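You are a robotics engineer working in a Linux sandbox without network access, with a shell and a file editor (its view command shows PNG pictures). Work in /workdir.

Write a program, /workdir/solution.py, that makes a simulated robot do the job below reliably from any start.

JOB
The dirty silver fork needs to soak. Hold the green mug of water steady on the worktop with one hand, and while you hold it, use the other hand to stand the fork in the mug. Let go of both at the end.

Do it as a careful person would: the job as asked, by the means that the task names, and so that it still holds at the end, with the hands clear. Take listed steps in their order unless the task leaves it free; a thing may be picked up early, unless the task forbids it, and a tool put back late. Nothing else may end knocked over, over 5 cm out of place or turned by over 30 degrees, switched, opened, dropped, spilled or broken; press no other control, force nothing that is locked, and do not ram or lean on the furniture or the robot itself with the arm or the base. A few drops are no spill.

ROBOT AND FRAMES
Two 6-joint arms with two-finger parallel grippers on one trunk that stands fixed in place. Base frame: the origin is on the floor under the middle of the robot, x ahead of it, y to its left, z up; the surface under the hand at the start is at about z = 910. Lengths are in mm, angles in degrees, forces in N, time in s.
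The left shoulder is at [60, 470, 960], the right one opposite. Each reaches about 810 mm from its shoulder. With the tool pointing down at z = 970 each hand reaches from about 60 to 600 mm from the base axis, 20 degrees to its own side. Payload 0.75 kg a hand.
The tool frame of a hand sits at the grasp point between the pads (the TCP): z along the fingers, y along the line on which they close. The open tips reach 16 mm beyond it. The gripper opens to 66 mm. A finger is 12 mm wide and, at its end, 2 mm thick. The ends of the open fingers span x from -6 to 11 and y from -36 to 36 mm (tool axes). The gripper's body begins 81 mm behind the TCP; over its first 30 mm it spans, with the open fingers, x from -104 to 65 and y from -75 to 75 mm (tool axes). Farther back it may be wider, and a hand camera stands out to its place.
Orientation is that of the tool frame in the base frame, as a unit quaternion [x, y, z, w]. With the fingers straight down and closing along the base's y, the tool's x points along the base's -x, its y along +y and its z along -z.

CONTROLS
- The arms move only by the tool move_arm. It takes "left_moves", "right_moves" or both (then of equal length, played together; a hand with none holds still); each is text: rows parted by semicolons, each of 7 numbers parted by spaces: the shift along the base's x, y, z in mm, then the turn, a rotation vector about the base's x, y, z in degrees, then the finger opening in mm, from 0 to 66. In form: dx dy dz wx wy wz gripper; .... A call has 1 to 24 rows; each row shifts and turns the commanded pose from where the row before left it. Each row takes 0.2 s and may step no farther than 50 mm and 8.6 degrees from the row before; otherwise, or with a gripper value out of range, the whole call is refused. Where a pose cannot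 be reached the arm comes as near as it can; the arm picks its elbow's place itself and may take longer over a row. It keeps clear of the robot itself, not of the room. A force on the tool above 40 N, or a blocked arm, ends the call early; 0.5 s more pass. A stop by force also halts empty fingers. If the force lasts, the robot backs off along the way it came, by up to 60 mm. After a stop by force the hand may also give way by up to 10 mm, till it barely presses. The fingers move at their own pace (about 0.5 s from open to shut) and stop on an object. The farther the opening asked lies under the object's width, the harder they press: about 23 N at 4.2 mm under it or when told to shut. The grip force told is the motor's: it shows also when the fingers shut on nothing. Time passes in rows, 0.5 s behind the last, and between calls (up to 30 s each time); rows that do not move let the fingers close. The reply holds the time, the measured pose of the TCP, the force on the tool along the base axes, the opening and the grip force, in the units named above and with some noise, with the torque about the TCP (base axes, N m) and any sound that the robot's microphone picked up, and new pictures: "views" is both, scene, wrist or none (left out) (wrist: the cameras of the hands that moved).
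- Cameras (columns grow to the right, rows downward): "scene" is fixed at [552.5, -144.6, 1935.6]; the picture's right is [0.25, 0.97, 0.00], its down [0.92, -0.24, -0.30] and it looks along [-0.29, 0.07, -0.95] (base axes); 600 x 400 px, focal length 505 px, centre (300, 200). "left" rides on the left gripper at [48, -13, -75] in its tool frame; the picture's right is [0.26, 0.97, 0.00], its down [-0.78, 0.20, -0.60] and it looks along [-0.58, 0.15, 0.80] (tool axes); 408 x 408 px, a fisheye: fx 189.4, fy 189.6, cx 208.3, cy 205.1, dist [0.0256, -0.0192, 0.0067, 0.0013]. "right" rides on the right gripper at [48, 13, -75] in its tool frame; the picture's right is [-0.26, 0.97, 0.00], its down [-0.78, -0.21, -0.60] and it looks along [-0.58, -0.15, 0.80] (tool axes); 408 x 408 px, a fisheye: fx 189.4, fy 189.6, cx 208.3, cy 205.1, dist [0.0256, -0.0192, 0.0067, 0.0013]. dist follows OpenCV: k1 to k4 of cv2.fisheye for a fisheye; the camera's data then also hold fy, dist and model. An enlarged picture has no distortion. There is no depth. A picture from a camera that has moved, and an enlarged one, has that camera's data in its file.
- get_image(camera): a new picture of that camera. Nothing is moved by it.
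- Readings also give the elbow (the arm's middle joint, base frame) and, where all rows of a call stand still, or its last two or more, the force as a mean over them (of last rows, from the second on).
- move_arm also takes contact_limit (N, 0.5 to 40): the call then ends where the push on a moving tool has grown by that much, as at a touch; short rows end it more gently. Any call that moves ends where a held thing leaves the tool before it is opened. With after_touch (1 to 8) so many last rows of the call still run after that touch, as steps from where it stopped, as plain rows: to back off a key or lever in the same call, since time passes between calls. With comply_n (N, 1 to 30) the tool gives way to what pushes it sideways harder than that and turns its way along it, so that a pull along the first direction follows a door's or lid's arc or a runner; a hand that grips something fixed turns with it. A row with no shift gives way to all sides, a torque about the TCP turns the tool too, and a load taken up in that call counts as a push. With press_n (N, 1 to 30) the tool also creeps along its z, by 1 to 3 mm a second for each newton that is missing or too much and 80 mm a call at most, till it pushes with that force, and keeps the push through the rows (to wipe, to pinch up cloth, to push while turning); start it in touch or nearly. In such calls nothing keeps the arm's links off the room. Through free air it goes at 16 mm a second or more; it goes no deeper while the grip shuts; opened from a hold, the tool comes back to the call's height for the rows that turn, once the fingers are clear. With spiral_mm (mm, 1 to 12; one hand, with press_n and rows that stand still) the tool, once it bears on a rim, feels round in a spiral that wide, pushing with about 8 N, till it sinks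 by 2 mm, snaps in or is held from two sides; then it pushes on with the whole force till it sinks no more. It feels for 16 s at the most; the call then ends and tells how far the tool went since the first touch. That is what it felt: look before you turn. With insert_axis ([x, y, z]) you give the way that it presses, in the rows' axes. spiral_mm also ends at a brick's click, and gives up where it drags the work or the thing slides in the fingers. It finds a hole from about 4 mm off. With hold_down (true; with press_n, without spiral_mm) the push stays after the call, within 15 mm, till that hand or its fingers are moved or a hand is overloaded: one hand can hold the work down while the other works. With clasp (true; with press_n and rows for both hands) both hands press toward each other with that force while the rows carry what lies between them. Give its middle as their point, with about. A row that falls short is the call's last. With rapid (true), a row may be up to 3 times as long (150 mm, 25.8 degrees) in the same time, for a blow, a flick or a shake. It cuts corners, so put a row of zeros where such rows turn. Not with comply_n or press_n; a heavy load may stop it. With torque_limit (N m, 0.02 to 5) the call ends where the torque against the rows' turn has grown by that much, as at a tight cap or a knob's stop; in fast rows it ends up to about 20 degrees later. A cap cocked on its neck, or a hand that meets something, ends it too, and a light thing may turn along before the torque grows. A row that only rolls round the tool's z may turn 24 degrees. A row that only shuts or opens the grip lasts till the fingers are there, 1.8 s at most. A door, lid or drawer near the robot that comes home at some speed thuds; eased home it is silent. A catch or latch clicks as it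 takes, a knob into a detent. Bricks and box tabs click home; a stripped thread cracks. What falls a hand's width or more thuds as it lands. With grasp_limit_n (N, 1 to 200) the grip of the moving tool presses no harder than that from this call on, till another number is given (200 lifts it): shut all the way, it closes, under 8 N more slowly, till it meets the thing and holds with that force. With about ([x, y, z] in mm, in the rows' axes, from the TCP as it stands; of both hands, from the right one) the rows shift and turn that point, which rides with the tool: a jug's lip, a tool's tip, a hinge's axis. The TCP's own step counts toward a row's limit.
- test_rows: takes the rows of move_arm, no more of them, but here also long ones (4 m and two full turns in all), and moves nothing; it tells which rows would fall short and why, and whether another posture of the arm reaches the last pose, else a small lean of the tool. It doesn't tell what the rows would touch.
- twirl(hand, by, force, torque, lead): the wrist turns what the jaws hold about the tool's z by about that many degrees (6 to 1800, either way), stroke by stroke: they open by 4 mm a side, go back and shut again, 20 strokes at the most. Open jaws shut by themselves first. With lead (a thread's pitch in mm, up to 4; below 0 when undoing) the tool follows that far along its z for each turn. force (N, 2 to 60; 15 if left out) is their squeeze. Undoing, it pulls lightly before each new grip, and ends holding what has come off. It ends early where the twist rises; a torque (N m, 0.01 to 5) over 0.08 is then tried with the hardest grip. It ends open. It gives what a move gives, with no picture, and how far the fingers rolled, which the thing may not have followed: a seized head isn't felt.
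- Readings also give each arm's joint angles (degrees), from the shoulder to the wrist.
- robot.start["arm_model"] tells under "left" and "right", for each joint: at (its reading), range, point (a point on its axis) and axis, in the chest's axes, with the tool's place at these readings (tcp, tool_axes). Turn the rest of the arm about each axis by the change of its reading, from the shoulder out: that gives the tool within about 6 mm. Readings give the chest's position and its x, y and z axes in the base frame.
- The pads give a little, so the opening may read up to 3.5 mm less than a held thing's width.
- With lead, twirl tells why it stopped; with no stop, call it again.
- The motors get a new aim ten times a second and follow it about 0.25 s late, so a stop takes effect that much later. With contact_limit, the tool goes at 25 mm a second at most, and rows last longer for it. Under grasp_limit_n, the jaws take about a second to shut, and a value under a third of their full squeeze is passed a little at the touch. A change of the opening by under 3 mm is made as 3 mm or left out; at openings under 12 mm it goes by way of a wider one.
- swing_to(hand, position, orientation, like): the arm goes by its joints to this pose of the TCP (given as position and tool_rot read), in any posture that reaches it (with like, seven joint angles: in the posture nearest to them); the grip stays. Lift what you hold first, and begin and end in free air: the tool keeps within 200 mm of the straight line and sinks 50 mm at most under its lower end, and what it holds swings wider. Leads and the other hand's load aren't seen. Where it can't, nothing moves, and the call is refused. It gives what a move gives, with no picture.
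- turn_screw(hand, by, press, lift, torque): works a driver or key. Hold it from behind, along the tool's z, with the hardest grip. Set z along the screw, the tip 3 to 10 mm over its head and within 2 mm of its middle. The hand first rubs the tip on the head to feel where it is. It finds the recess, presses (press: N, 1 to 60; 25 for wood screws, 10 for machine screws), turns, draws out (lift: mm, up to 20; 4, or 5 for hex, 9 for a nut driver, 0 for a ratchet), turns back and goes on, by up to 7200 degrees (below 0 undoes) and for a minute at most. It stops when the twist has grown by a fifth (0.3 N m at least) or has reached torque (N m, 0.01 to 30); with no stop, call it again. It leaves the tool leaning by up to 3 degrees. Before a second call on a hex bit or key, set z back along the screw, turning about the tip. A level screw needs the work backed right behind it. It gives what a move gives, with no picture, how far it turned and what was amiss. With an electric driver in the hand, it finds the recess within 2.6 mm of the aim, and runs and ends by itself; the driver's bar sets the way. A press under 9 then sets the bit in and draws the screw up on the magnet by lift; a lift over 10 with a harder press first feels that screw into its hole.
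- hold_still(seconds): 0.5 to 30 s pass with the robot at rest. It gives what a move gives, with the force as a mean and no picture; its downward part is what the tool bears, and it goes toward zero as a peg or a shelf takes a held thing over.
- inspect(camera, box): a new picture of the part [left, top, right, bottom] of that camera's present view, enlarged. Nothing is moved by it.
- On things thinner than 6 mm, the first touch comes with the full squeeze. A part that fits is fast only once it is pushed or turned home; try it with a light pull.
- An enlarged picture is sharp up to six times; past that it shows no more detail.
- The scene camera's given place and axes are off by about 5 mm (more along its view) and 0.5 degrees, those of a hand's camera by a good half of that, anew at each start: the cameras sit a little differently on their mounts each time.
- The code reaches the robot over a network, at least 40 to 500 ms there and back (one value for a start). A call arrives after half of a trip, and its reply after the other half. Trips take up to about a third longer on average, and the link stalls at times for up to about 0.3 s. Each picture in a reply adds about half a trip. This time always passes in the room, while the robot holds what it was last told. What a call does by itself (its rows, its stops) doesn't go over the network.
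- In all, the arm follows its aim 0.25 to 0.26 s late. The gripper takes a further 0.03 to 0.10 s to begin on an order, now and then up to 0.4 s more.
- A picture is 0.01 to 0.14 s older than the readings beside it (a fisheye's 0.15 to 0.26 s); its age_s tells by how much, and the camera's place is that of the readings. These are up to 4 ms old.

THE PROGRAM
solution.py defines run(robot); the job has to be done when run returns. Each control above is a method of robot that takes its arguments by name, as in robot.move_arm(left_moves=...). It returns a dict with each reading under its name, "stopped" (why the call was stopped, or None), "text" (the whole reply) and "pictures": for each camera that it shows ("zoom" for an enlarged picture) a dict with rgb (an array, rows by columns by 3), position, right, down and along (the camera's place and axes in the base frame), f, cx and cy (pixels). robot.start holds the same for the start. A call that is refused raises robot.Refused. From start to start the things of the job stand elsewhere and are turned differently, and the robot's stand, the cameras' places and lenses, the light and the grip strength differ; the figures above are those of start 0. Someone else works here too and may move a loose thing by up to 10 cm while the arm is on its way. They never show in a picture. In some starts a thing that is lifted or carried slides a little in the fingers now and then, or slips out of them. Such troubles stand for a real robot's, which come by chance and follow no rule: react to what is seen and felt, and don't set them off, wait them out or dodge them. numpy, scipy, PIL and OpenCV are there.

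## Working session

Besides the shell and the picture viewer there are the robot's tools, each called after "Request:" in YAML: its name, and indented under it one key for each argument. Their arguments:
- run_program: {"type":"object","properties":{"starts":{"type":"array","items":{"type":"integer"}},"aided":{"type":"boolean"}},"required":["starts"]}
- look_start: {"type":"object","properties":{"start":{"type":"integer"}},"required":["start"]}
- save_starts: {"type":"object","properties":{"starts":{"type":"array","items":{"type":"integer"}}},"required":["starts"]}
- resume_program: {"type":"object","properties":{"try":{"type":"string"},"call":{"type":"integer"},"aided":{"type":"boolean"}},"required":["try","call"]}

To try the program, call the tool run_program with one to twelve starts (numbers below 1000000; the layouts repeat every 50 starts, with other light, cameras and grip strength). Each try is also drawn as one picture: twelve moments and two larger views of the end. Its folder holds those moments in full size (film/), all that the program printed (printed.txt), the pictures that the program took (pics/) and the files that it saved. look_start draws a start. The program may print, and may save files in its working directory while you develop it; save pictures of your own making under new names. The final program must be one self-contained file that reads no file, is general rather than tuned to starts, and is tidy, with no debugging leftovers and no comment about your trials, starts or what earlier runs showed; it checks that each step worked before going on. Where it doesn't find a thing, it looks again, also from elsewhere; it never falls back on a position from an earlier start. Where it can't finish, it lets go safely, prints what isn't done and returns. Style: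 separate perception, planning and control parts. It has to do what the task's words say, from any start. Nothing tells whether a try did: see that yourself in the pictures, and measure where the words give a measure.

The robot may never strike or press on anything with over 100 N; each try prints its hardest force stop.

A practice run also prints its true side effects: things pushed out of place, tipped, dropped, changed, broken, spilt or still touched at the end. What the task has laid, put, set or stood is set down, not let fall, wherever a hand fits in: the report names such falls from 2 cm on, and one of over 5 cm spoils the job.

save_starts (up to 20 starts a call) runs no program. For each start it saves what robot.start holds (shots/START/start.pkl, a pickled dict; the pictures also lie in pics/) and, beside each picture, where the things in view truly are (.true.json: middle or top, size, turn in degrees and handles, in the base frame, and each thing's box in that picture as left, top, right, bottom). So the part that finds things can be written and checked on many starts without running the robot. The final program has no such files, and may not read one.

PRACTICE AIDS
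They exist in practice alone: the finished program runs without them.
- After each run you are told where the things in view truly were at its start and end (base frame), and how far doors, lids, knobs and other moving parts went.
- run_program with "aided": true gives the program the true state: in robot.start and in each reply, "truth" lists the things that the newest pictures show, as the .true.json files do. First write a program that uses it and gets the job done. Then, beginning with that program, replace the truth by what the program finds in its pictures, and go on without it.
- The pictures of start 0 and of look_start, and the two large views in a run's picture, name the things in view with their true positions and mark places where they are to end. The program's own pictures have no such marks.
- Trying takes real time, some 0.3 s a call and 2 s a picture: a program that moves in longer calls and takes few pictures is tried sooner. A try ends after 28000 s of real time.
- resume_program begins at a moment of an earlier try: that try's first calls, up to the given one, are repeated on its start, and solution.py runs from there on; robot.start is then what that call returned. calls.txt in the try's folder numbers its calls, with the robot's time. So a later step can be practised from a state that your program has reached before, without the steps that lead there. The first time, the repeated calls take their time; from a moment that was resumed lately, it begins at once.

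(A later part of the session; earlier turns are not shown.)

```bash
cd /workdir && cat src/00_head.py src/10_see.py
```

```text
"""Stand the dirty fork in the green mug while the other hand holds the mug steady.

Parts: shapes and geometry, perception (pictures to poses), planning (poses to grips and
paths), control (the arms), and the job, which checks each step before it takes the next.
Lengths are in mm, angles in degrees, forces in N; poses are 4 x 4 matrices in the base frame.
"""
import contextlib
import copy
import itertools
from collections import Counter
from dataclasses import dataclass

import cv2
import numpy as np
from scipy import ndimage
from scipy.linalg import block_diag
from scipy.spatial.transform import Rotation

HANDS = ("left", "right")
WORKTOP = 910.0
X, Y, Z = np.eye(3)


# ======================================================================================
# Geometry
# ======================================================================================

def unit(v):
    v = np.asarray(v, float)
    return v / np.maximum(np.linalg.norm(v, axis=-1, keepdims=True), 1e-9)


def wrap(angle):
    return (angle + 180.0) % 360.0 - 180.0


def heading(angle):
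    """The level unit vector that points this way."""
    a = np.radians(angle)
    return np.stack([np.cos(a), np.sin(a), np.zeros_like(a)], -1)


def bearing(v):
    return np.degrees(np.arctan2(v[..., 1], v[..., 0]))


def turn(rotvec):
    """The pose that turns by this rotation vector."""
    rotvec = np.asarray(rotvec, float)
    pose = np.tile(np.eye(4), rotvec.shape[:-1] + (1, 1))
    matrices = Rotation.from_rotvec(rotvec.reshape(-1, 3), degrees=True).as_matrix()
    pose[..., :3, :3] = matrices.reshape(rotvec.shape[:-1] + (3, 3))
    return pose


def about(axis, angle):
    return turn(np.asarray(angle, float)[..., None] * axis)


def shift(offset):
    offset = np.asarray(offset, float)
    pose = np.tile(np.eye(4), offset.shape[:-1] + (1, 1))
    pose[..., :3, 3] = offset
    return pose


def place(pose):
    return pose[..., :3, 3]


def carry(pose, points):
    """Points given in a pose's frame, in the frame that the pose is given in."""
    return np.asarray(points, float) @ np.swapaxes(pose[..., :3, :3], -1, -2) + place(pose)[..., None, :]


def spot(pose, point):
    return carry(pose, [point])[..., 0, :]


def inverse(pose):
    return np.linalg.inv(pose)


def gap(start, goal):
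    """The shift and the rotation vector, in base axes, that lead from one pose to another."""
    rotvec = Rotation.from_matrix(goal[:3, :3] @ start[:3, :3].T).as_rotvec(degrees=True)
    return np.concatenate([place(goal) - place(start), rotvec])


def nudge(pose, step):
    """The pose after a step such as gap() gives."""
    moved = turn(step[3:]) @ pose
    moved[:3, 3] = place(pose) + step[:3]
    return moved


def standing(x, y, yaw):
    """The pose of a thing that rests on the worktop."""
    return shift(np.stack(np.broadcast_arrays(x, y, WORKTOP), -1)) @ about(Z, yaw)


def grid(*values):
    """Every combination of the values, one array for each kind."""
    return np.array(list(itertools.product(*values)), float).T


# ======================================================================================
# Shapes
# ======================================================================================

# The mug's frame: origin under its middle, x toward the handle, z up.
MUG_RADIUS, MUG_FOOT_RADIUS, MUG_BORE = 39.3, 37.8, 35.3
MUG_HEIGHT, MUG_FLOOR = 95.0, 6.0
HANDLE_WIDTH, HANDLE_THICKNESS = 14.0, 7.5
HANDLE_LINE = np.array([(r, 0.0, z) for r, z in [
    (42, 78.5), (47, 81), (54, 82), (60, 80), (65.5, 76), (70, 70), (72.5, 63), (73, 56),
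    (72, 48.5), (69, 40), (64.5, 32.5), (58.5, 26), (51, 21), (43, 18)]])

# The fork's frame as it lies face up: origin under its middle, x toward the tines, z up.
# Its profile: x, the height of the blade and half its width.
FORK_PROFILE = np.array([
    (-97.5, 1.5, 1.5), (-95, 1.5, 4.3), (-90, 1.5, 5.6), (-80, 1.8, 5.4), (-60, 3.4, 4.9),
    (-45, 5.3, 4.5), (-27, 7.5, 3.9), (-5, 10.5, 2.9), (5, 11.8, 2.5), (15, 12.4, 2.9),
    (20, 12.2, 4.0), (25, 11.3, 6.1), (30, 10.0, 8.3), (35, 8.2, 10.3), (40, 6.2, 11.6),
    (47, 3.7, 12.3), (55, 1.8, 12.2), (62, 1.3, 12.1), (68, 2.2, 12.0), (75, 5.2, 11.8),
    (85, 11.8, 11.5), (97.5, 20.8, 11.0)])
FORK_END = 97.5
FORK_TIP = np.array([FORK_END, 0.0, 20.8])
FORK_RISE = 5.7  # by how much the line from the handle's end to the tips rises


def fork_height(x):
    return np.interp(x, FORK_PROFILE[:, 0], FORK_PROFILE[:, 1])


def fork_half_width(x):
    return np.interp(x, FORK_PROFILE[:, 0], FORK_PROFILE[:, 2])


def fork_points(x, y=0.0):
    x, y = np.broadcast_arrays(np.asarray(x, float), y)
    return np.stack([x, y, fork_height(x)], -1)


def resting_on(*feet):
    """The pose of a fork that rests on three points, given anticlockwise from above, in the
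    frame of its footprint: on the worktop under its neck, with x along its handle."""
    a, b, c = np.array(feet, float)
    up, (butt, neck) = unit(np.cross(b - a, c - a)), fork_points([-80, 0])
    side = unit(np.cross(up, neck - butt))
    footprint = shift(neck - (neck - a) @ up * up)
    footprint[:3, :3] = np.column_stack([np.cross(side, up), side, up])
    return inverse(footprint)


# How the fork may lie: face up, face down, or on either edge.
LIES = (np.eye(4), resting_on((-97, 0, 2.4), (97, 11, 21.7), (97, -11, 21.7)),
        resting_on((-90, 5.6, 1.5), (55, 12.2, 1.8), (97, 11, 20.8)),
        resting_on((-90, -5.6, 1.5), (97, -11, 20.8), (55, -12.2, 1.8)))


@dataclass
class Lying:
    """A fork on the worktop: its footprint, and how much speaks for each of the ways to lie."""
    footprint: np.ndarray
    evidence: tuple = (0.12, 0.0, 0.0, 0.0)

    @property
    def lie(self):
        return LIES[np.argmax(self.evidence)]

    @property
    def pose(self):
        return self.footprint @ self.lie


def fork_balls():
    """Balls (x, y, z, radius) that cover the fork."""
    x = np.linspace(-92, 88, 11)
    return np.column_stack([fork_points(x), np.maximum(fork_half_width(x), 5.0)])


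# The tool's frame is the robot's: z along the fingers, y along the line on which they close.
OPEN = 66.0
TIP_REACH, TIP_HALF_WIDTH = 16.0, 6.0
FINGER_SECTIONS = [  # z, half the distance of the two balls, their radius
    (11, 4.0, 3.0), (2, 6.0, 4.5), (-8, 7.0, 6.3), (-20, 8.5, 8.5), (-36, 11.0, 11.5),
    (-54, 15.0, 13.0), (-72, 9.0, 13.0)]
FINGER_BALLS = 4 * len(FINGER_SECTIONS)


def hand_balls(hand, opening):
    """Balls (x, y, z, radius) that cover a gripper: first the fingers, from the tips on."""
    fingers = [(sx * x, sy * (opening / 2 + 0.85 * r), z, r)
               for z, x, r in FINGER_SECTIONS for sx in (-1, 1) for sy in (-1, 1)]
    rail = [(x, y, -96, 21) for x in (-10, 10) for y in (-58, -29, 0, 29, 58)]
    cameras = [(-88, 0, -116, 32), (-50, 0, -118, 22), (53, 13 if hand == "right" else -13, -78, 15)]
    wrist = [(0, 0, -135, 38), (0, 0, -170, 38), (0, 0, -200, 40)]
    return np.array(fingers + rail + cameras + wrist, float)


def carry_balls(pose, balls):
    centres = carry(pose, balls[:, :3])
    return np.concatenate([centres, np.broadcast_to(balls[:, 3:], centres.shape[:-1] + (1,))], -1)


# ======================================================================================
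# Perception
# ======================================================================================

def blur(image, sigma):
    return cv2.GaussianBlur(image, (0, 0), sigma, borderType=cv2.BORDER_REPLICATE)


def slopes(image, sigma):
    """How much the image changes over sigma pixels, to the right and downward."""
    smooth = blur(image, sigma)
    return [cv2.Sobel(smooth, -1, *way, scale=sigma / 8) for way in ((1, 0), (0, 1))]


def peaks(image, sigma):
    """By how much the image stands out from what is round it."""
    return blur(image, sigma) - blur(image, 3 * sigma)


class View:
    """A picture with its camera."""

    def __init__(self, picture):
        self.eye = np.array(picture["position"], float)
        self.axes = np.array([picture["right"], picture["down"], picture["along"]], float)
        self.focal = np.array([picture["f"], picture.get("fy", picture["f"])], float)
        self.centre = np.array([picture["cx"], picture["cy"]], float)
        self.dist = picture.get("dist")
        self.size = np.array(picture["rgb"].shape[1::-1])
        red, green, blue = cv2.split(np.log(blur(picture["rgb"].astype(np.float32), 0.7) + 10))
        self.light, self.redness, self.warmth = (red + green + blue) / 3, red - green, red - blue
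        self.green = np.clip((green - np.maximum(red, blue) - 0.02) / 0.2, 0, 1)
        self.tinge = green - 0.6 * red - 0.4 * blue

    def moved(self, pose):
        """The same picture with its camera carried by this pose."""
        view = copy.copy(self)
        view.eye, view.axes = spot(pose, self.eye), self.axes @ pose[:3, :3].T
        return view

    def pixels(self, points):
        local = ((np.asarray(points) - self.eye) @ self.axes.T).astype(np.float32)
        across, along = local[..., :2], local[..., 2:]
        if self.dist is None:
            across = across / np.maximum(along, 1e-3)
        else:
            radius = np.maximum(np.hypot(across[..., :1], across[..., 1:]), 1e-6)
            angle = np.arctan2(radius, along)
            across = across / radius * angle * np.polyval([*self.dist[::-1], 1], np.minimum(angle, 1.5) ** 2)
        return (across * self.focal + self.centre).astype(np.float32)

    def shows(self, points):
        pixels = self.pixels(points)
        in_lens = self.dist is None or np.linalg.norm(pixels - self.centre, axis=-1) < 0.52 * self.size[0]
        return np.all((pixels > 1) & (pixels < self.size - 2), -1) & in_lens

    def scale(self, point):
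        """Pixels to a mm at this point."""
        side = unit(np.cross(point - self.eye, self.axes[1]))
        return float(np.linalg.norm(self.pixels(point + side) - self.pixels(point)))

    def directions(self, points, ways):
        """How these ways from the points run in the picture, as complex numbers of length 1."""
        return unit(self.pixels(points + 0.5 * ways) - self.pixels(points)) @ [1, 1j]

    def sample(self, image, points, blend=cv2.INTER_LINEAR):
        """The image's values at a table of points; 0 outside it."""
        return cv2.remap(image, self.pixels(points), None, blend)

    def edges(self, scale):
        """Two layers that hold the edges' doubled angle, whichever side is the darker; 1 for a clear edge."""
        gx, gy = slopes(self.light, max(0.35 * scale, 0.8))
        return np.dstack([gx * gx - gy * gy, 2 * gx * gy]) / (gx * gx + gy * gy + 0.02 ** 2)[..., None]

    def hull(self, points):
        return cv2.convexHull(self.pixels(points).astype(np.int32))

    def cover(self, balls):
        """A mask of the pixels that these balls hide."""
        mask = np.zeros(self.light.shape, np.uint8)
        around = unit(grid(*3 * [(-1, -0.4, 0.4, 1)]).T)
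        for ball in balls:
            if (ball[:3] - self.eye) @ self.axes[2] > ball[3]:
                cv2.fillConvexPoly(mask, self.hull(ball[:3] + ball[3] * around), 1)
        return mask

    def box(self, points, margin):
        """The part of the picture that holds the points and so many mm round them; None if few are in it."""
        shown = points[self.shows(points)]
        if len(shown) < 0.2 * len(points):
            return None
        pixels, pad = self.pixels(shown), min(margin * self.scale(shown.mean(0)), 1.3 * margin)
        low, high = np.clip([pixels.min(0) - pad, pixels.max(0) + pad], 0, self.size)
        return [int(v) for v in (*low, *high)]


class ForkSigns:
    """What tells of the fork in a view: its edges, the red-brown dirt on its tines, its grey handle."""

    TINES = np.array([-10.3, -3.45, 3.45, 10.3])
    DIRT = fork_points(74.0)

    def __init__(self, view, near, grey=0.15):
        self.view, self.scale, self.grey = view, view.scale(near), grey
        self.edges = view.edges(self.scale)
        self.dirt = np.clip(view.redness, 0.06, 0.42) / 0.1
        self.dull = np.clip(view.warmth, 0.0, 0.35) / -0.04

    def image(self, fuzz):
        sigma = max(fuzz * self.scale, 0.6)
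        return np.dstack([blur(self.edges, sigma) * (1 + 0.4 * max(sigma - 1, 0)),
                          peaks(self.dirt, max(sigma, 1.2 * self.scale)),
                          peaks(self.dull, max(sigma, 2.5 * self.scale))])

    def marks(self, pose):
        """Points on the fork, and the weight of each of the image's layers at them."""
        x, side = grid(np.r_[-96.5, -95:20:5.0, 20:51:2.5], (-1, 1))
        outline = fork_points(x, side * fork_half_width(x))
        ways = fork_points(x + 1, side * fork_half_width(x + 1)) - outline
        x, y = grid(np.arange(52, 97, 5.5), self.TINES)
        tines, rising = fork_points(x, y), fork_points(x + 1, y) - fork_points(x, y)
        lines = np.concatenate([outline, [fork_points(-FORK_END)], tines + 1.2 * Y, tines - 1.2 * Y])
        ways = np.concatenate([ways, [Y], rising, rising])
        share = np.r_[np.full(len(outline), 0.75 / len(outline)), 0.05, np.full(2 * len(tines), 0.1 / len(tines))]
        turned = -share * self.view.directions(carry(pose, lines), ways @ pose[:3, :3].T) ** 2
        clean, handle = fork_points(*grid((33, 38), (-6, 0, 6))), fork_points(np.arange(-92, 42, 7.0))
        dirty = np.r_[np.full(len(tines), 0.8 / len(tines)), np.full(len(clean), -0.2 / len(clean))]
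        weights = block_diag(np.column_stack([turned.real, turned.imag]), dirty[:, None],
                             np.full((len(handle), 1), self.grey / len(handle)))
        return np.concatenate([lines, tines, clean, handle]), weights


class MugSigns:
    """What tells of the mug's body in a view: the outline of its green wall and the green line round its rim."""

    def __init__(self, view, near):
        self.view, self.scale = view, view.scale(near)
        cast = min(np.percentile(view.tinge[view.light >= np.median(view.light)], 35), 0.05)
        self.green = np.clip((view.tinge - cast - 0.02) / 0.17, 0, 1).astype(np.float32)

    def image(self, fuzz):
        sigma = max(fuzz * self.scale, 0.7)
        line = 3 * peaks(self.green, max(sigma, 1.2 * self.scale))
        return np.dstack([*(2.5 * slope for slope in slopes(self.green, sigma)), line])

    def marks(self, pose):
        eye = spot(inverse(pose), self.view.eye)
        toward, half = bearing(eye), np.degrees(np.arccos(MUG_RADIUS / max(np.hypot(*eye[:2]), MUG_RADIUS + 1)))
        near, far = heading(toward + half * np.linspace(-1, 1, 24)), heading(toward + np.linspace(half, 360 - half, 24))
        rises = np.linspace(8, MUG_HEIGHT - 4, 16)[:, None] * Z
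        top = (MUG_HEIGHT - 0.5) * Z
        left, right = (MUG_RADIUS * near[k] + rises for k in (0, -1))
        # Each stretch of the outline runs with the green on its right in the picture.
        stretches = [left, MUG_FOOT_RADIUS * near[::-1] + Z, right[::-1], (MUG_RADIUS - 1) * near + top]
        lines = np.concatenate([(s[1:] + s[:-1]) / 2 for s in stretches])
        ways = np.concatenate([np.diff(s, axis=0) for s in stretches])
        seen = carry(pose, lines)
        lengths = np.linalg.norm(np.cross(ways, unit(lines - eye)), axis=1)
        inward = 1j * self.view.directions(seen, unit(ways) @ pose[:3, :3].T) * lengths
        ring = (MUG_RADIUS - 0.8) * far + top
        open_top = np.clip((eye[2] - MUG_HEIGHT) / np.hypot(*eye[:2]) - 0.2, 0, 1)
        weights = block_diag(np.column_stack([inward.real, inward.imag]),
                             np.full((len(ring), 1), open_top * np.radians(360 - 2 * half) * MUG_RADIUS / len(ring)))
        return np.concatenate([lines, ring]), weights / np.linalg.norm(weights, axis=1).sum()


def match(signs, image, marks, poses):
    """How well the picture agrees with the thing at each of the poses, for each layer of the image."""
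    points, weights = marks
    return (signs.view.sample(image, carry(poses, points)) * weights).sum(1)


def fit(signs, poser, spread, fuzzes=(4, 4, 2.5, 2.5, 1.5, 1.5, 1, 1, 0.6, 0.6, 0.6), first=8000):
    """The pose at which a thing agrees best with its signs in some views, and how well, by view and layer.

    poser makes poses of rows of numbers, which are expected to lie about 0 with this spread."""
    random = np.random.default_rng(0)
    spread = np.asarray(spread, float)
    tried, best, images = 1.2 * random.normal(size=(first, len(spread))), np.zeros((1, len(spread))), {}
    for fuzz in fuzzes:
        if fuzz not in images:
            images[fuzz] = [one.image(fuzz) for one in signs]
        likeliest, poses = poser(best[:1] * spread)[0], poser(tried * spread)
        layers = np.stack([match(one, image, one.marks(likeliest), poses)
                           for one, image in zip(signs, images[fuzz])], 1)
        order = np.argsort(0.006 * (tried ** 2).sum(1) - layers.sum((1, 2)))[:40]
        best = tried[order]
        a, b, c = best[random.integers(len(best), size=(3, 700))]
        tried = np.concatenate([best, a + 0.5 * (b - c) + 0.03 * fuzz * random.normal(size=a.shape)])
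    return poser(best[:8].mean(0, keepdims=True) * spread)[0], layers[order[0]]


def near_pose(pose, pivot=(0.0, 0.0, 0.0)):
    """A poser for shifts along, and turns about, a pose's own axes."""
    return lambda rows: pose @ shift(pivot + rows[:, :3]) @ turn(rows[:, 3:]) @ shift(-np.asarray(pivot))


def fit_mug(view, mug, spread, lift=0.0, tilt=0.0, known_turn=True):
    """The mug's pose in a view, looked for near this pose, and how well its body and its handle are seen."""
    signs = MugSigns(view, spot(mug, 70 * Z))
    fuzzes = ((4, 4, 2.5, 2.5) if tilt else (1.5,)) + (1.5, 1.5, 1, 1, 0.6, 0.6)
    body, layers = fit([signs], near_pose(mug, 70 * Z), (spread, spread, lift, tilt, tilt, 0), fuzzes, 12000)

    circle = MUG_RADIUS * heading(np.arange(0, 360, 10.0))
    hull = view.hull(carry(body, np.concatenate([circle, circle + MUG_HEIGHT * Z])))
    outline = cv2.polylines(np.ones_like(view.green), [hull], True, 0, int(4 * signs.scale) + 1)
    beyond = cv2.fillConvexPoly(outline * (2 * view.green - 1), hull, 0)
    edges = blur(view.edges(signs.scale) * outline[..., None], signs.scale)

    turns = np.arange(-15, 15.1, 0.5) if known_turn else np.arange(0, 360.0)
    poses = body @ about(Z, turns)
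    line = carry(poses, HANDLE_LINE)
    middle, ways = line[:, 1:-1], unit(line[:, 2:] - line[:, :-2])
    side = unit(np.cross(ways, middle - view.eye))
    broad = np.sum(side * poses[:, None, :3, 1], -1, keepdims=True) ** 2
    half = side / 2 * np.sqrt(broad * HANDLE_WIDTH ** 2 + (1 - broad) * HANDLE_THICKNESS ** 2)
    green = np.mean([view.sample(beyond, middle + k * half) for k in (-0.8, 0, 0.8)], (0, 2))
    edge = np.mean([view.sample(edges, middle + k * half) @ [1, -1j] * -view.directions(middle, ways) ** 2
                    for k in (-1, 1)], (0, 2)).real
    best = np.argmax(green + edge - known_turn * 0.03 * (turns / 5) ** 2)
    return poses[best], layers.sum(), green[best] + edge[best]


def fit_fork(view, fork, spread, twist, lift=0.0, tilt=0.0):
    """The lying fork in a view, looked for near this one, and how well its outline and its dirt are seen."""
    signs, poser = ForkSigns(view, place(fork.footprint)), near_pose(fork.footprint)
    fits = [fit([signs], lambda rows: poser(rows) @ lie, (spread, spread, lift, tilt, tilt, twist)) for lie in LIES]
    evidence = np.add(fork.evidence, [layers[0, :3].sum() for _, layers in fits])
    pose, (layers,) = fits[evidence.argmax()]
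    return Lying(pose @ inverse(LIES[evidence.argmax()]), tuple(evidence)), layers[:2].sum(), layers[2]


def fit_held_fork(view, held):
    """The fork's pose in the tool, after it may have slid or swung in the fingers, and how well it is seen."""
    pinch = spot(inverse(held), 10 * Z)
    signs = ForkSigns(view, spot(held, 30 * X), grey=0)
    pose, (layers,) = fit([signs], near_pose(held, pinch), (9, 2, 2.5, 2, 5, 1.5))
    return pose, layers[:2].sum(), layers[2]


def fit_raised_fork(views, fork, spread, tilt):
    """The pose of the fork in the air, looked for near this pose, and how well each view shows it there."""
    signs = [ForkSigns(view, spot(fork, ForkSigns.DIRT), grey=0) for view in views]
    foot = shift(spot(fork, ForkSigns.DIRT))
    poser = lambda rows: foot @ shift(rows[:, :3]) @ turn(rows[:, 3:]) @ inverse(foot) @ fork
    pose, layers = fit(signs, poser, (*spread, tilt, tilt, tilt), (6, 4, 4, 2.5, 2.5, 1.5, 1.5, 1, 1, 0.6, 0.6))
    return pose, layers[:, :2].sum(1), layers[:, 2]


def scan(signs, groups, cap):
    """The best score and pose of all, over some views; each group holds poses that are turned about alike."""
    images = [one.image(2.5) for one in signs]
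    scores = [sum(np.minimum(match(one, image, one.marks(poses[len(poses) // 2]), poses), cap).sum(1)
                  for one, image in zip(signs, images)) for poses in groups]
    group = np.argmax([score.max() for score in scores])
    return scores[group].max(), groups[group][scores[group].argmax()]


def fit_standing_fork(views, mug):
    """The pose of a fork that leans in the mug, and how well each view shows its outline and its dirt."""
    signs = [ForkSigns(view, spot(mug, 60 * Z), grey=0) for view in views]
    for one, view in zip(signs, views):
        rim = view.hull(carry(mug, (MUG_BORE + 2) * heading(np.arange(0, 360, 10.0)) + MUG_HEIGHT * Z))
        of_mug = cv2.polylines((view.green > 0.5).astype(np.uint8), [rim], True, 1, int(4 * one.scale) + 1)
        one.edges[ndimage.binary_dilation(of_mug, iterations=int(2 * one.scale) + 1)] = 0
    ahead, aside, lean = grid((-30, -23, -16), (-8, -4, 0, 4, 8), (24, 29, 34, 39, 44))
    leaning = shift(np.column_stack([ahead, aside, 0 * lean + MUG_FLOOR + 2])) @ about(Y, lean)
    upright = about(Y, 90.0 + FORK_RISE) @ shift(-FORK_TIP)
    _, fork = scan(signs, [mug @ about(Z, toward) @ leaning @ about(Z, facing) @ upright
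                           for toward, facing in grid(np.arange(0, 360, 3), (0, 180)).T], [1, 1, 0.15, 0])
    pose, layers = fit(signs, near_pose(fork), (3, 3, 3, 8, 2, 2), (2.5, 1.5, 1.5, 1, 1, 0.6, 0.6))
    return pose, layers[:, :2].sum(1), layers[:, 2]
```

```bash
cd /workdir && cat src/12_map.py src/20_eyes.py src/40_control.py
```

```text
# ---- Looking over the whole worktop ---------------------------------------------------

CELL = 4.0
MAP_X, MAP_Y = np.arange(120, 901, CELL), np.arange(-760, 761, CELL)


def level(height):
    """The points of the worktop's map, at this height above it."""
    return np.stack(np.broadcast_arrays(MAP_X[:, None], MAP_Y, WORKTOP + height), -1)


def disc(radius):
    return cv2.getStructuringElement(cv2.MORPH_ELLIPSE, (2 * int(radius + 0.5) + 1,) * 2)


def open_worktop(view, known=0):
    """A mask of the smooth, evenly coloured stretch of worktop; what is known already counts as part of it."""
    points = level(0)[(MAP_X > 320) & (MAP_X < 580)][:, np.abs(MAP_Y) < 420]
    colours = view.sample(np.dstack([view.light, view.redness, view.warmth]), points)[view.shows(points)]
    light, redness, warmth = np.median(colours[colours[:, 0] > np.percentile(colours[:, 0], 80) - 0.5], 0)
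    marked = ((np.hypot(*slopes(view.light, 1.0)) > 0.045) | (np.hypot(*slopes(view.warmth, 1.2)) > 0.028)
              | (view.light < light - 0.7)
              | (blur(view.warmth, 1.5) < warmth - 0.03) & (blur(view.light, 1.5) < light - 0.05)
              | (np.abs(blur(view.redness, 1.2) - redness) > 0.06) & (view.light < light + 0.15))
    scale = view.scale(points[view.shows(points)].mean(0))
    patches = ndimage.label(marked & (known == 0))[0]
    plain = (patches == 0) | (np.bincount(patches.ravel())[patches] < 60 * scale ** 2)
    stretches = ndimage.label(cv2.morphologyEx(plain.astype(np.uint8), cv2.MORPH_OPEN, disc(14 * scale)))[0]
    in_reach = view.sample(stretches.astype(np.float32), points, cv2.INTER_NEAREST).astype(int)
    sizes = np.bincount(in_reach.ravel(), minlength=2)
    return (stretches == 1 + sizes[1:].argmax()).astype(np.uint8)


def summits(points, values, least, count):
    """The points at the highest summits of a map, within the robot's reach."""
    values = np.where((points[..., 0] < 760) & (np.abs(points[..., 1]) < 600), values, 0)
    found = (values == ndimage.maximum_filter(values, 17)) & (values > least)
    return points[found][np.argsort(-values[found])[:count]]


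def mug_guesses(view):
    """Poses near which the mug may stand: where the view is green, the nearest to the robot's middle first."""
    points = level(65)
    found = summits(points, blur(view.sample(view.green, points) * view.shows(points), 6), 0.03, 6)
    return [standing(x, y, 0.0) for x, y, _ in sorted(found, key=lambda p: np.hypot(p[0] - 400, p[1]))[:3]]


def fork_guesses(view):
    """Poses near which the fork may lie: a red-brown patch on the worktop with a handle to it, the likeliest first."""
    points = level(7)
    shown = view.shows(points)
    redness = view.sample(blur(np.clip(view.redness, 0.02, 0.35), 1.0), points)
    redness = peaks(np.where(shown, redness, np.median(redness[shown])), 2)
    bare = cv2.filter2D(view.sample(open_worktop(view), points), cv2.CV_32F, disc(12) / disc(12).sum())
    x, y = grid((-6, -3, 0, 3, 6), (-6, -3, 0, 3, 6))
    guesses = []
    for patch in summits(points, redness * (bare > 0.2), 0.005, 6):
        score, pose = scan([ForkSigns(view, patch)], [standing(patch[0] + x, patch[1] + y, yaw) @ shift(-66 * X)
                                                      for yaw in np.arange(0, 360, 4.0)], 0.25)
        beside = carry(pose, fork_points(*grid(np.arange(-95, 96, 10), (-26, 26))))
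        sides = bare[map_index(beside)].reshape(-1, 2).mean(0)
        if sides.min() > 0.22:
            guesses.append((score + 0.5 * sides.mean(), pose))
    return [pose for score, pose in sorted(guesses, key=lambda item: -item[0])[:3]]


def map_index(points):
    return tuple(np.clip(np.rint((points[..., k] - axis[0]) / CELL), 0, len(axis) - 1).astype(int)
                 for k, axis in enumerate((MAP_X, MAP_Y)))


class Worktop:
    """What else stands on the worktop. Whatever is narrow is taken to be low, the rest to be as
    tall as the pictures allow, and large things to overhang their foot. Later views, lined up
    by the mug, fill in what the earlier ones don't show."""

    HEIGHTS = np.array([20.0, 50.0, 80.0, 105.0, 130.0])

    def __init__(self, views, robot, mug, fork):
        circle = np.column_stack([26 * heading(np.arange(0, 360, 30.0)), np.full(12, 22.0)])
        body = np.concatenate([circle + [0, 0, z, 0] for z in (5, 30, 55, 82)])
        handle = np.column_stack([HANDLE_LINE, np.full(len(HANDLE_LINE), 15.0)])
        known = np.concatenate([carry_balls(mug, np.concatenate([body, handle])),
                                carry_balls(fork, fork_balls() + [0, 0, 0, 9])])
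        heights, seen = np.full(level(0).shape[:2], self.HEIGHTS[-1]), np.zeros(level(0).shape[:2], bool)
        for view in views:
            hidden = view.cover(robot + [0, 0, 0, 12])
            there, body, _ = fit_mug(view, mug, 22)
            view = view.moved(shift(place(mug) - place(there))) if body > 0.24 else view
            bare = open_worktop(view, view.cover(known) | hidden) & (1 - hidden)
            column = np.cumprod([1 - view.sample(bare, level(h)) for h in (0, *self.HEIGHTS[:-1])], 0)
            new = ~seen & view.shows(level(0)) & (view.sample(hidden, level(0)) == 0)
            heights[new], seen = (column * self.HEIGHTS[:, None, None]).max(0)[new], seen | new
        free = seen & (heights == 0)
        self.front = np.median(MAP_X[free[:, np.abs(MAP_Y) < 250].argmax(0)])
        heights[MAP_X < self.front + 20] = 0
        broad, large = (cv2.dilate(cv2.erode(np.uint8(heights > 0), disc(core / CELL)), disc(reach / CELL))
                        for core, reach in ((30, 30), (105, 200)))
        heights = np.where(broad, heights, np.minimum(heights, self.HEIGHTS[0]))
        heights = np.maximum(heights, cv2.dilate(heights * large, disc(28 / CELL)))
        self.free = ndimage.distance_transform_edt(free, CELL)
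        self.distances = np.dstack([ndimage.distance_transform_edt(heights < h, CELL) for h in self.HEIGHTS])

    def room(self, balls):
        """How much bare worktop there is round these balls."""
        return (self.free[map_index(balls)] - balls[..., 3]).min(-1)

    def headroom(self, balls):
        """How far these balls are from the nearest thing."""
        above = np.maximum(balls[..., 2:3] - WORKTOP - self.HEIGHTS, 0)
        return (np.hypot(self.distances[map_index(balls)], above).min(-1) - balls[..., 3]).min(-1)


# ---- Taking pictures and judging them ------------------------------------------------

def mug_outline(mug):
    ring = MUG_RADIUS * heading(np.arange(0, 360, 30.0))
    return carry(mug, np.concatenate([ring, ring + MUG_HEIGHT * Z, HANDLE_LINE[::3]]))


def fork_outline(fork, start=-FORK_END):
    return carry(fork, fork_points(*grid(np.linspace(start, FORK_END, 20), (-6, 6))))


class Eyes:
    """Finds the mug and the fork. What a hand's camera finds is given as that arm's readings
    have it, errors included, so that the arm can go there by them. None: it isn't seen."""

    def __init__(self, robot, arms):
        self.robot, self.arms = robot, arms
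        self.cameras = {name: View(picture) for name, picture in robot.start["pictures"].items()}
        for hand, arm in arms.items():
            self.cameras[hand] = self.cameras[hand].moved(inverse(arm.pose))

    def picture(self, camera):
        return View(self.robot.get_image(camera=camera)["pictures"][camera])

    def zoom(self, camera, points, margin):
        view = self.cameras[camera]
        box = (view if camera == "scene" else view.moved(self.arms[camera].pose)).box(points, margin)
        return box and View(self.robot.inspect(camera=camera, box=box)["pictures"]["zoom"])

    def find_mug(self, views):
        for camera, view in views.items():
            for guess in mug_guesses(view):
                zoom = self.zoom(camera, mug_outline(guess)[:24], 80)
                if zoom:
                    mug, body, handle = fit_mug(zoom, guess, 32, known_turn=False)
                    if body > 0.2 and handle > 0.2:
                        return mug
        return None

    def find_fork(self, views, mug):
        for camera, view in views.items():
            for guess in fork_guesses(view):
                zoom = self.zoom(camera, fork_outline(guess), 30)
                if zoom:
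                    fork, outline, dirt = fit_fork(zoom, Lying(guess), 8, 5)
                    beside_mug = mug_clearance(carry_balls(fork.pose, fork_balls()), mug) > -20
                    if outline > 0.38 and dirt > 0.14 and beside_mug:
                        return fork
        return None

    def mug_near(self, camera, mug, also=np.zeros((0, 3))):
        """The mug, near where it was, and a view of it and of some more points, put right by where it was."""
        view = self.zoom(camera, np.concatenate([mug_outline(mug), also]), 28)
        if view:
            pose, body, _ = fit_mug(view, mug, 14) if camera == "scene" else fit_mug(view, mug, 14, 9, 2.5)
            if body > 0.24:
                return pose, view.moved(mug @ inverse(pose))
        return None, view

    def fork_from_hand(self, hand, fork, doubt):
        """The lying fork in a hand's camera, near where it was; doubt is 1 for a first look.

        One view tells little of distance, so the fork is put back along the line of sight
        most of the way to the worktop's height."""
        view = self.zoom(hand, fork_outline(fork.pose), 35 * doubt)
        if view:
            seen, outline, dirt = fit_fork(view, fork, 16 * doubt, 5 * doubt, 9 * doubt, 2.5 * doubt)
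            if outline > 0.4 and (dirt > 0.08 or not view.shows(spot(seen.pose, ForkSigns.DIRT))):
                sight, depth = place(seen.footprint) - view.eye, WORKTOP - place(seen.footprint)[2]
                return Lying(shift(0.65 * depth * sight / sight[2]) @ seen.footprint, seen.evidence)
        return None

    def fork_in_hand(self, hand, held):
        """The fork's pose in the tool as it is now, or as it was if the camera doesn't show it with its tines."""
        view = self.zoom(hand, fork_outline(self.arms[hand].pose @ held), 18)
        if view:
            view.eye, view.axes = self.cameras[hand].eye, self.cameras[hand].axes
            pose, outline, dirt = fit_held_fork(view, held)
            if outline > 0.42 and dirt > 0.25:
                return pose
        return held

    def fork_over_mug(self, views, fork):
        """The fork in the air, from views that agree on where the mug stands, the one from above first.

        It has to show from two sides or, when many have been tried, at least from above."""
        pose, outline, dirt = fit_raised_fork(views, fork, (13, 13, 11), 3)
        shown = (dirt > 0.04) & (outline + np.minimum(dirt, 0.25) > 0.4)
        sights = unit(spot(pose, FORK_TIP) - np.array([view.eye for view in views]))[shown]
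        two_sides = (np.abs(sights @ sights.T) < np.cos(np.radians(25))).any()
        return pose if two_sides or (len(views) > 3 and shown[0]) else None

    def fork_stands(self, views, mug):
        """Whether the fork leans in the mug: plainly in the first view, from above, or else in two views."""
        _, outline, dirt = fit_standing_fork(views, mug)
        shown = outline + np.minimum(dirt, 0.15)
        return shown[0] > 0.26 or (shown > 0.18).sum() >= 2


# ======================================================================================
# Control
# ======================================================================================

class Arm:
    """Moves one arm. Its joints are soft and stick, so the command has to lead each joint by
    its play in the way that it goes, and every move starts from where the tool was read."""

    ROWS = 24

    def __init__(self, robot, kinematics):
        self.robot, self.kinematics, self.hand = robot, kinematics, kinematics.hand
        self.opening, self.lead = OPEN, np.zeros(6)
        self.read(robot.start)

    @staticmethod
    def play(q):
        """How far the command must be ahead of each joint to move it."""
        return np.array([0.1, 1.0 + 0.013 * q[1], 0.6, 0.3, 0.35, 0.05])

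    @staticmethod
    def sag(q):
        """How far the command must be off each joint to bear the arm's weight."""
        return np.array([0.0, -0.8 - 0.02 * q[1], 0.0, 0.0, 0.0, 0.0])

    def read(self, reply):
        self.pose = shift(reply[self.hand + "_position"])
        self.pose[:3, :3] = Rotation.from_quat(reply[self.hand + "_tool_rot"]).as_matrix()
        angles = self.kinematics.angles(reply[self.hand + "_joint angles"])
        self.q, self.spare_reach = self.kinematics.solve(self.pose, like=angles)
        self.width = reply[self.hand + "_width"]

    def balls(self, held=None):
        return self.kinematics.balls(self.q, self.width, held)

    def send(self, steps, **options):
        """Command these steps, one a row. Returns why the arm was stopped, or None."""
        for first in range(0, len(steps), self.ROWS):
            rows = ";".join(" ".join(f"{v:.3f}" for v in (*step, self.opening))
                            for step in steps[first:first + self.ROWS])
            reply = self.robot.move_arm(**{self.hand + "_moves": rows}, **options)
            self.read(reply)
            if reply["stopped"]:
                self.lead = np.clip(-self.sag(self.q), -self.play(self.q), self.play(self.q))
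                return reply["stopped"]
        return None

    def track(self, path):
        """Go through these joint angles, one set a row.

        An elbow that gets past straight locks, so it is kept bent: the more, the longer the way."""
        away = np.linalg.norm(place(self.kinematics.forward(path)) - place(self.pose), axis=1)
        path[:, 2] = np.maximum(path[:, 2], self.kinematics.crook + 16 + np.minimum(away / 25, 12))
        lead, aims = self.lead, [self.q + self.lead + self.sag(self.q)]
        for before, q in zip([self.q] + list(path), path):
            lead = np.clip(lead + 12 * (q - before), -self.play(q), self.play(q))
            aims.append(q + lead + self.sag(q))
        poses, steps = self.kinematics.forward(aims), []
        for step in map(gap, poses, poses[1:]):
            parts = int(max(np.linalg.norm(step[:3]) / 36, np.linalg.norm(step[3:]) / 7)) + 1
            steps += [step / parts] * parts
        stopped = self.send(steps + [np.zeros(6)])
        if not stopped:
            self.lead = np.clip(path[-1] + lead - self.q, -self.play(self.q), self.play(self.q))
        return stopped

    def follow(self, path, pace=28.0):
        """Go along a path of joint angles at about pace mm a row, easing in and out."""
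        path = np.concatenate([[self.q], path[1:]])
        poses = self.kinematics.forward(path)
        legs = np.array(list(map(gap, poses, poses[1:])))
        lengths = np.max([np.linalg.norm(legs[:, :3], axis=1), 4.5 * np.linalg.norm(legs[:, 3:], axis=1),
                          4 * np.abs(np.diff(path, axis=0)).max(1)], 0) / pace + 1e-6
        marks = np.concatenate([[0], np.cumsum(lengths)])
        rows = int(np.ceil(marks[-1])) + (2 if marks[-1] > 2 else 1)
        speeds = np.minimum(np.minimum(np.arange(rows) + 0.4, rows - 0.3 - np.arange(rows)) / 2, 1)
        passed = np.cumsum(speeds) / speeds.sum() * marks[-1]
        return self.track(np.stack([np.interp(passed, marks, joint) for joint in path.T], -1))

    def straight(self, goal, pace=15.0):
        """Go to the goal along a straight line."""
        step, path = gap(self.pose, goal), [self.q]
        for share in np.linspace(0, 1, 2 + int(np.abs(step).max() / 6))[1:]:
            path.append(self.kinematics.solve(nudge(self.pose, share * step), like=path[-1])[0])
        return self.follow(np.array(path), pace)

    def go(self, goal, pace=15.0, within=2.5, tries=5):
        """Go straight to the goal, again while the soft joints leave the tool off it."""
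        lag = np.zeros(3)
        for _ in range(tries):
            stopped = self.straight(goal, pace)
            error = gap(self.pose, goal)
            lag += error[:3]
            if stopped or np.linalg.norm(lag) > 35 or np.linalg.norm(error * [1, 1, 1, 1.5, 1.5, 1.5]) < within:
                break
        return stopped

    def rest(self):
        """Take the lead out of the command, so that the joints don't creep on while the arm waits."""
        still = self.q + self.sag(self.q)
        step, self.lead = gap(*self.kinematics.forward([still + self.lead, still])), np.zeros(6)
        return self.send([step / 2] * 2)

    def sink(self, rows=8):
        """Creep straight down while nothing bears the tool. Returns how far it sank."""
        pose, q = self.pose, self.q
        self.send(np.zeros((rows, 6)), press_n=3, insert_axis=[0, 0, -1])
        self.lead = np.clip(self.lead + 12 * (self.q - q), -self.play(q), self.play(q))
        return place(pose)[2] - place(self.pose)[2]

    def touch_down(self, floor):
        """Creep down till the tool, or what it holds, rests on something. False if it passes the floor."""
        self.sink()
        while place(self.pose)[2] > floor:
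            if self.sink() < 0.8:
                return True
        return False

    def grip(self, opening, rows=3, **options):
        self.opening = opening
        return self.send(np.zeros((rows, 6)), **options)

    def pinch(self, force):
        """Shut the fingers with their ends kept down on the worktop."""
        return self.grip(0, rows=4, press_n=3, insert_axis=[0, 0, -1], grasp_limit_n=force)
```

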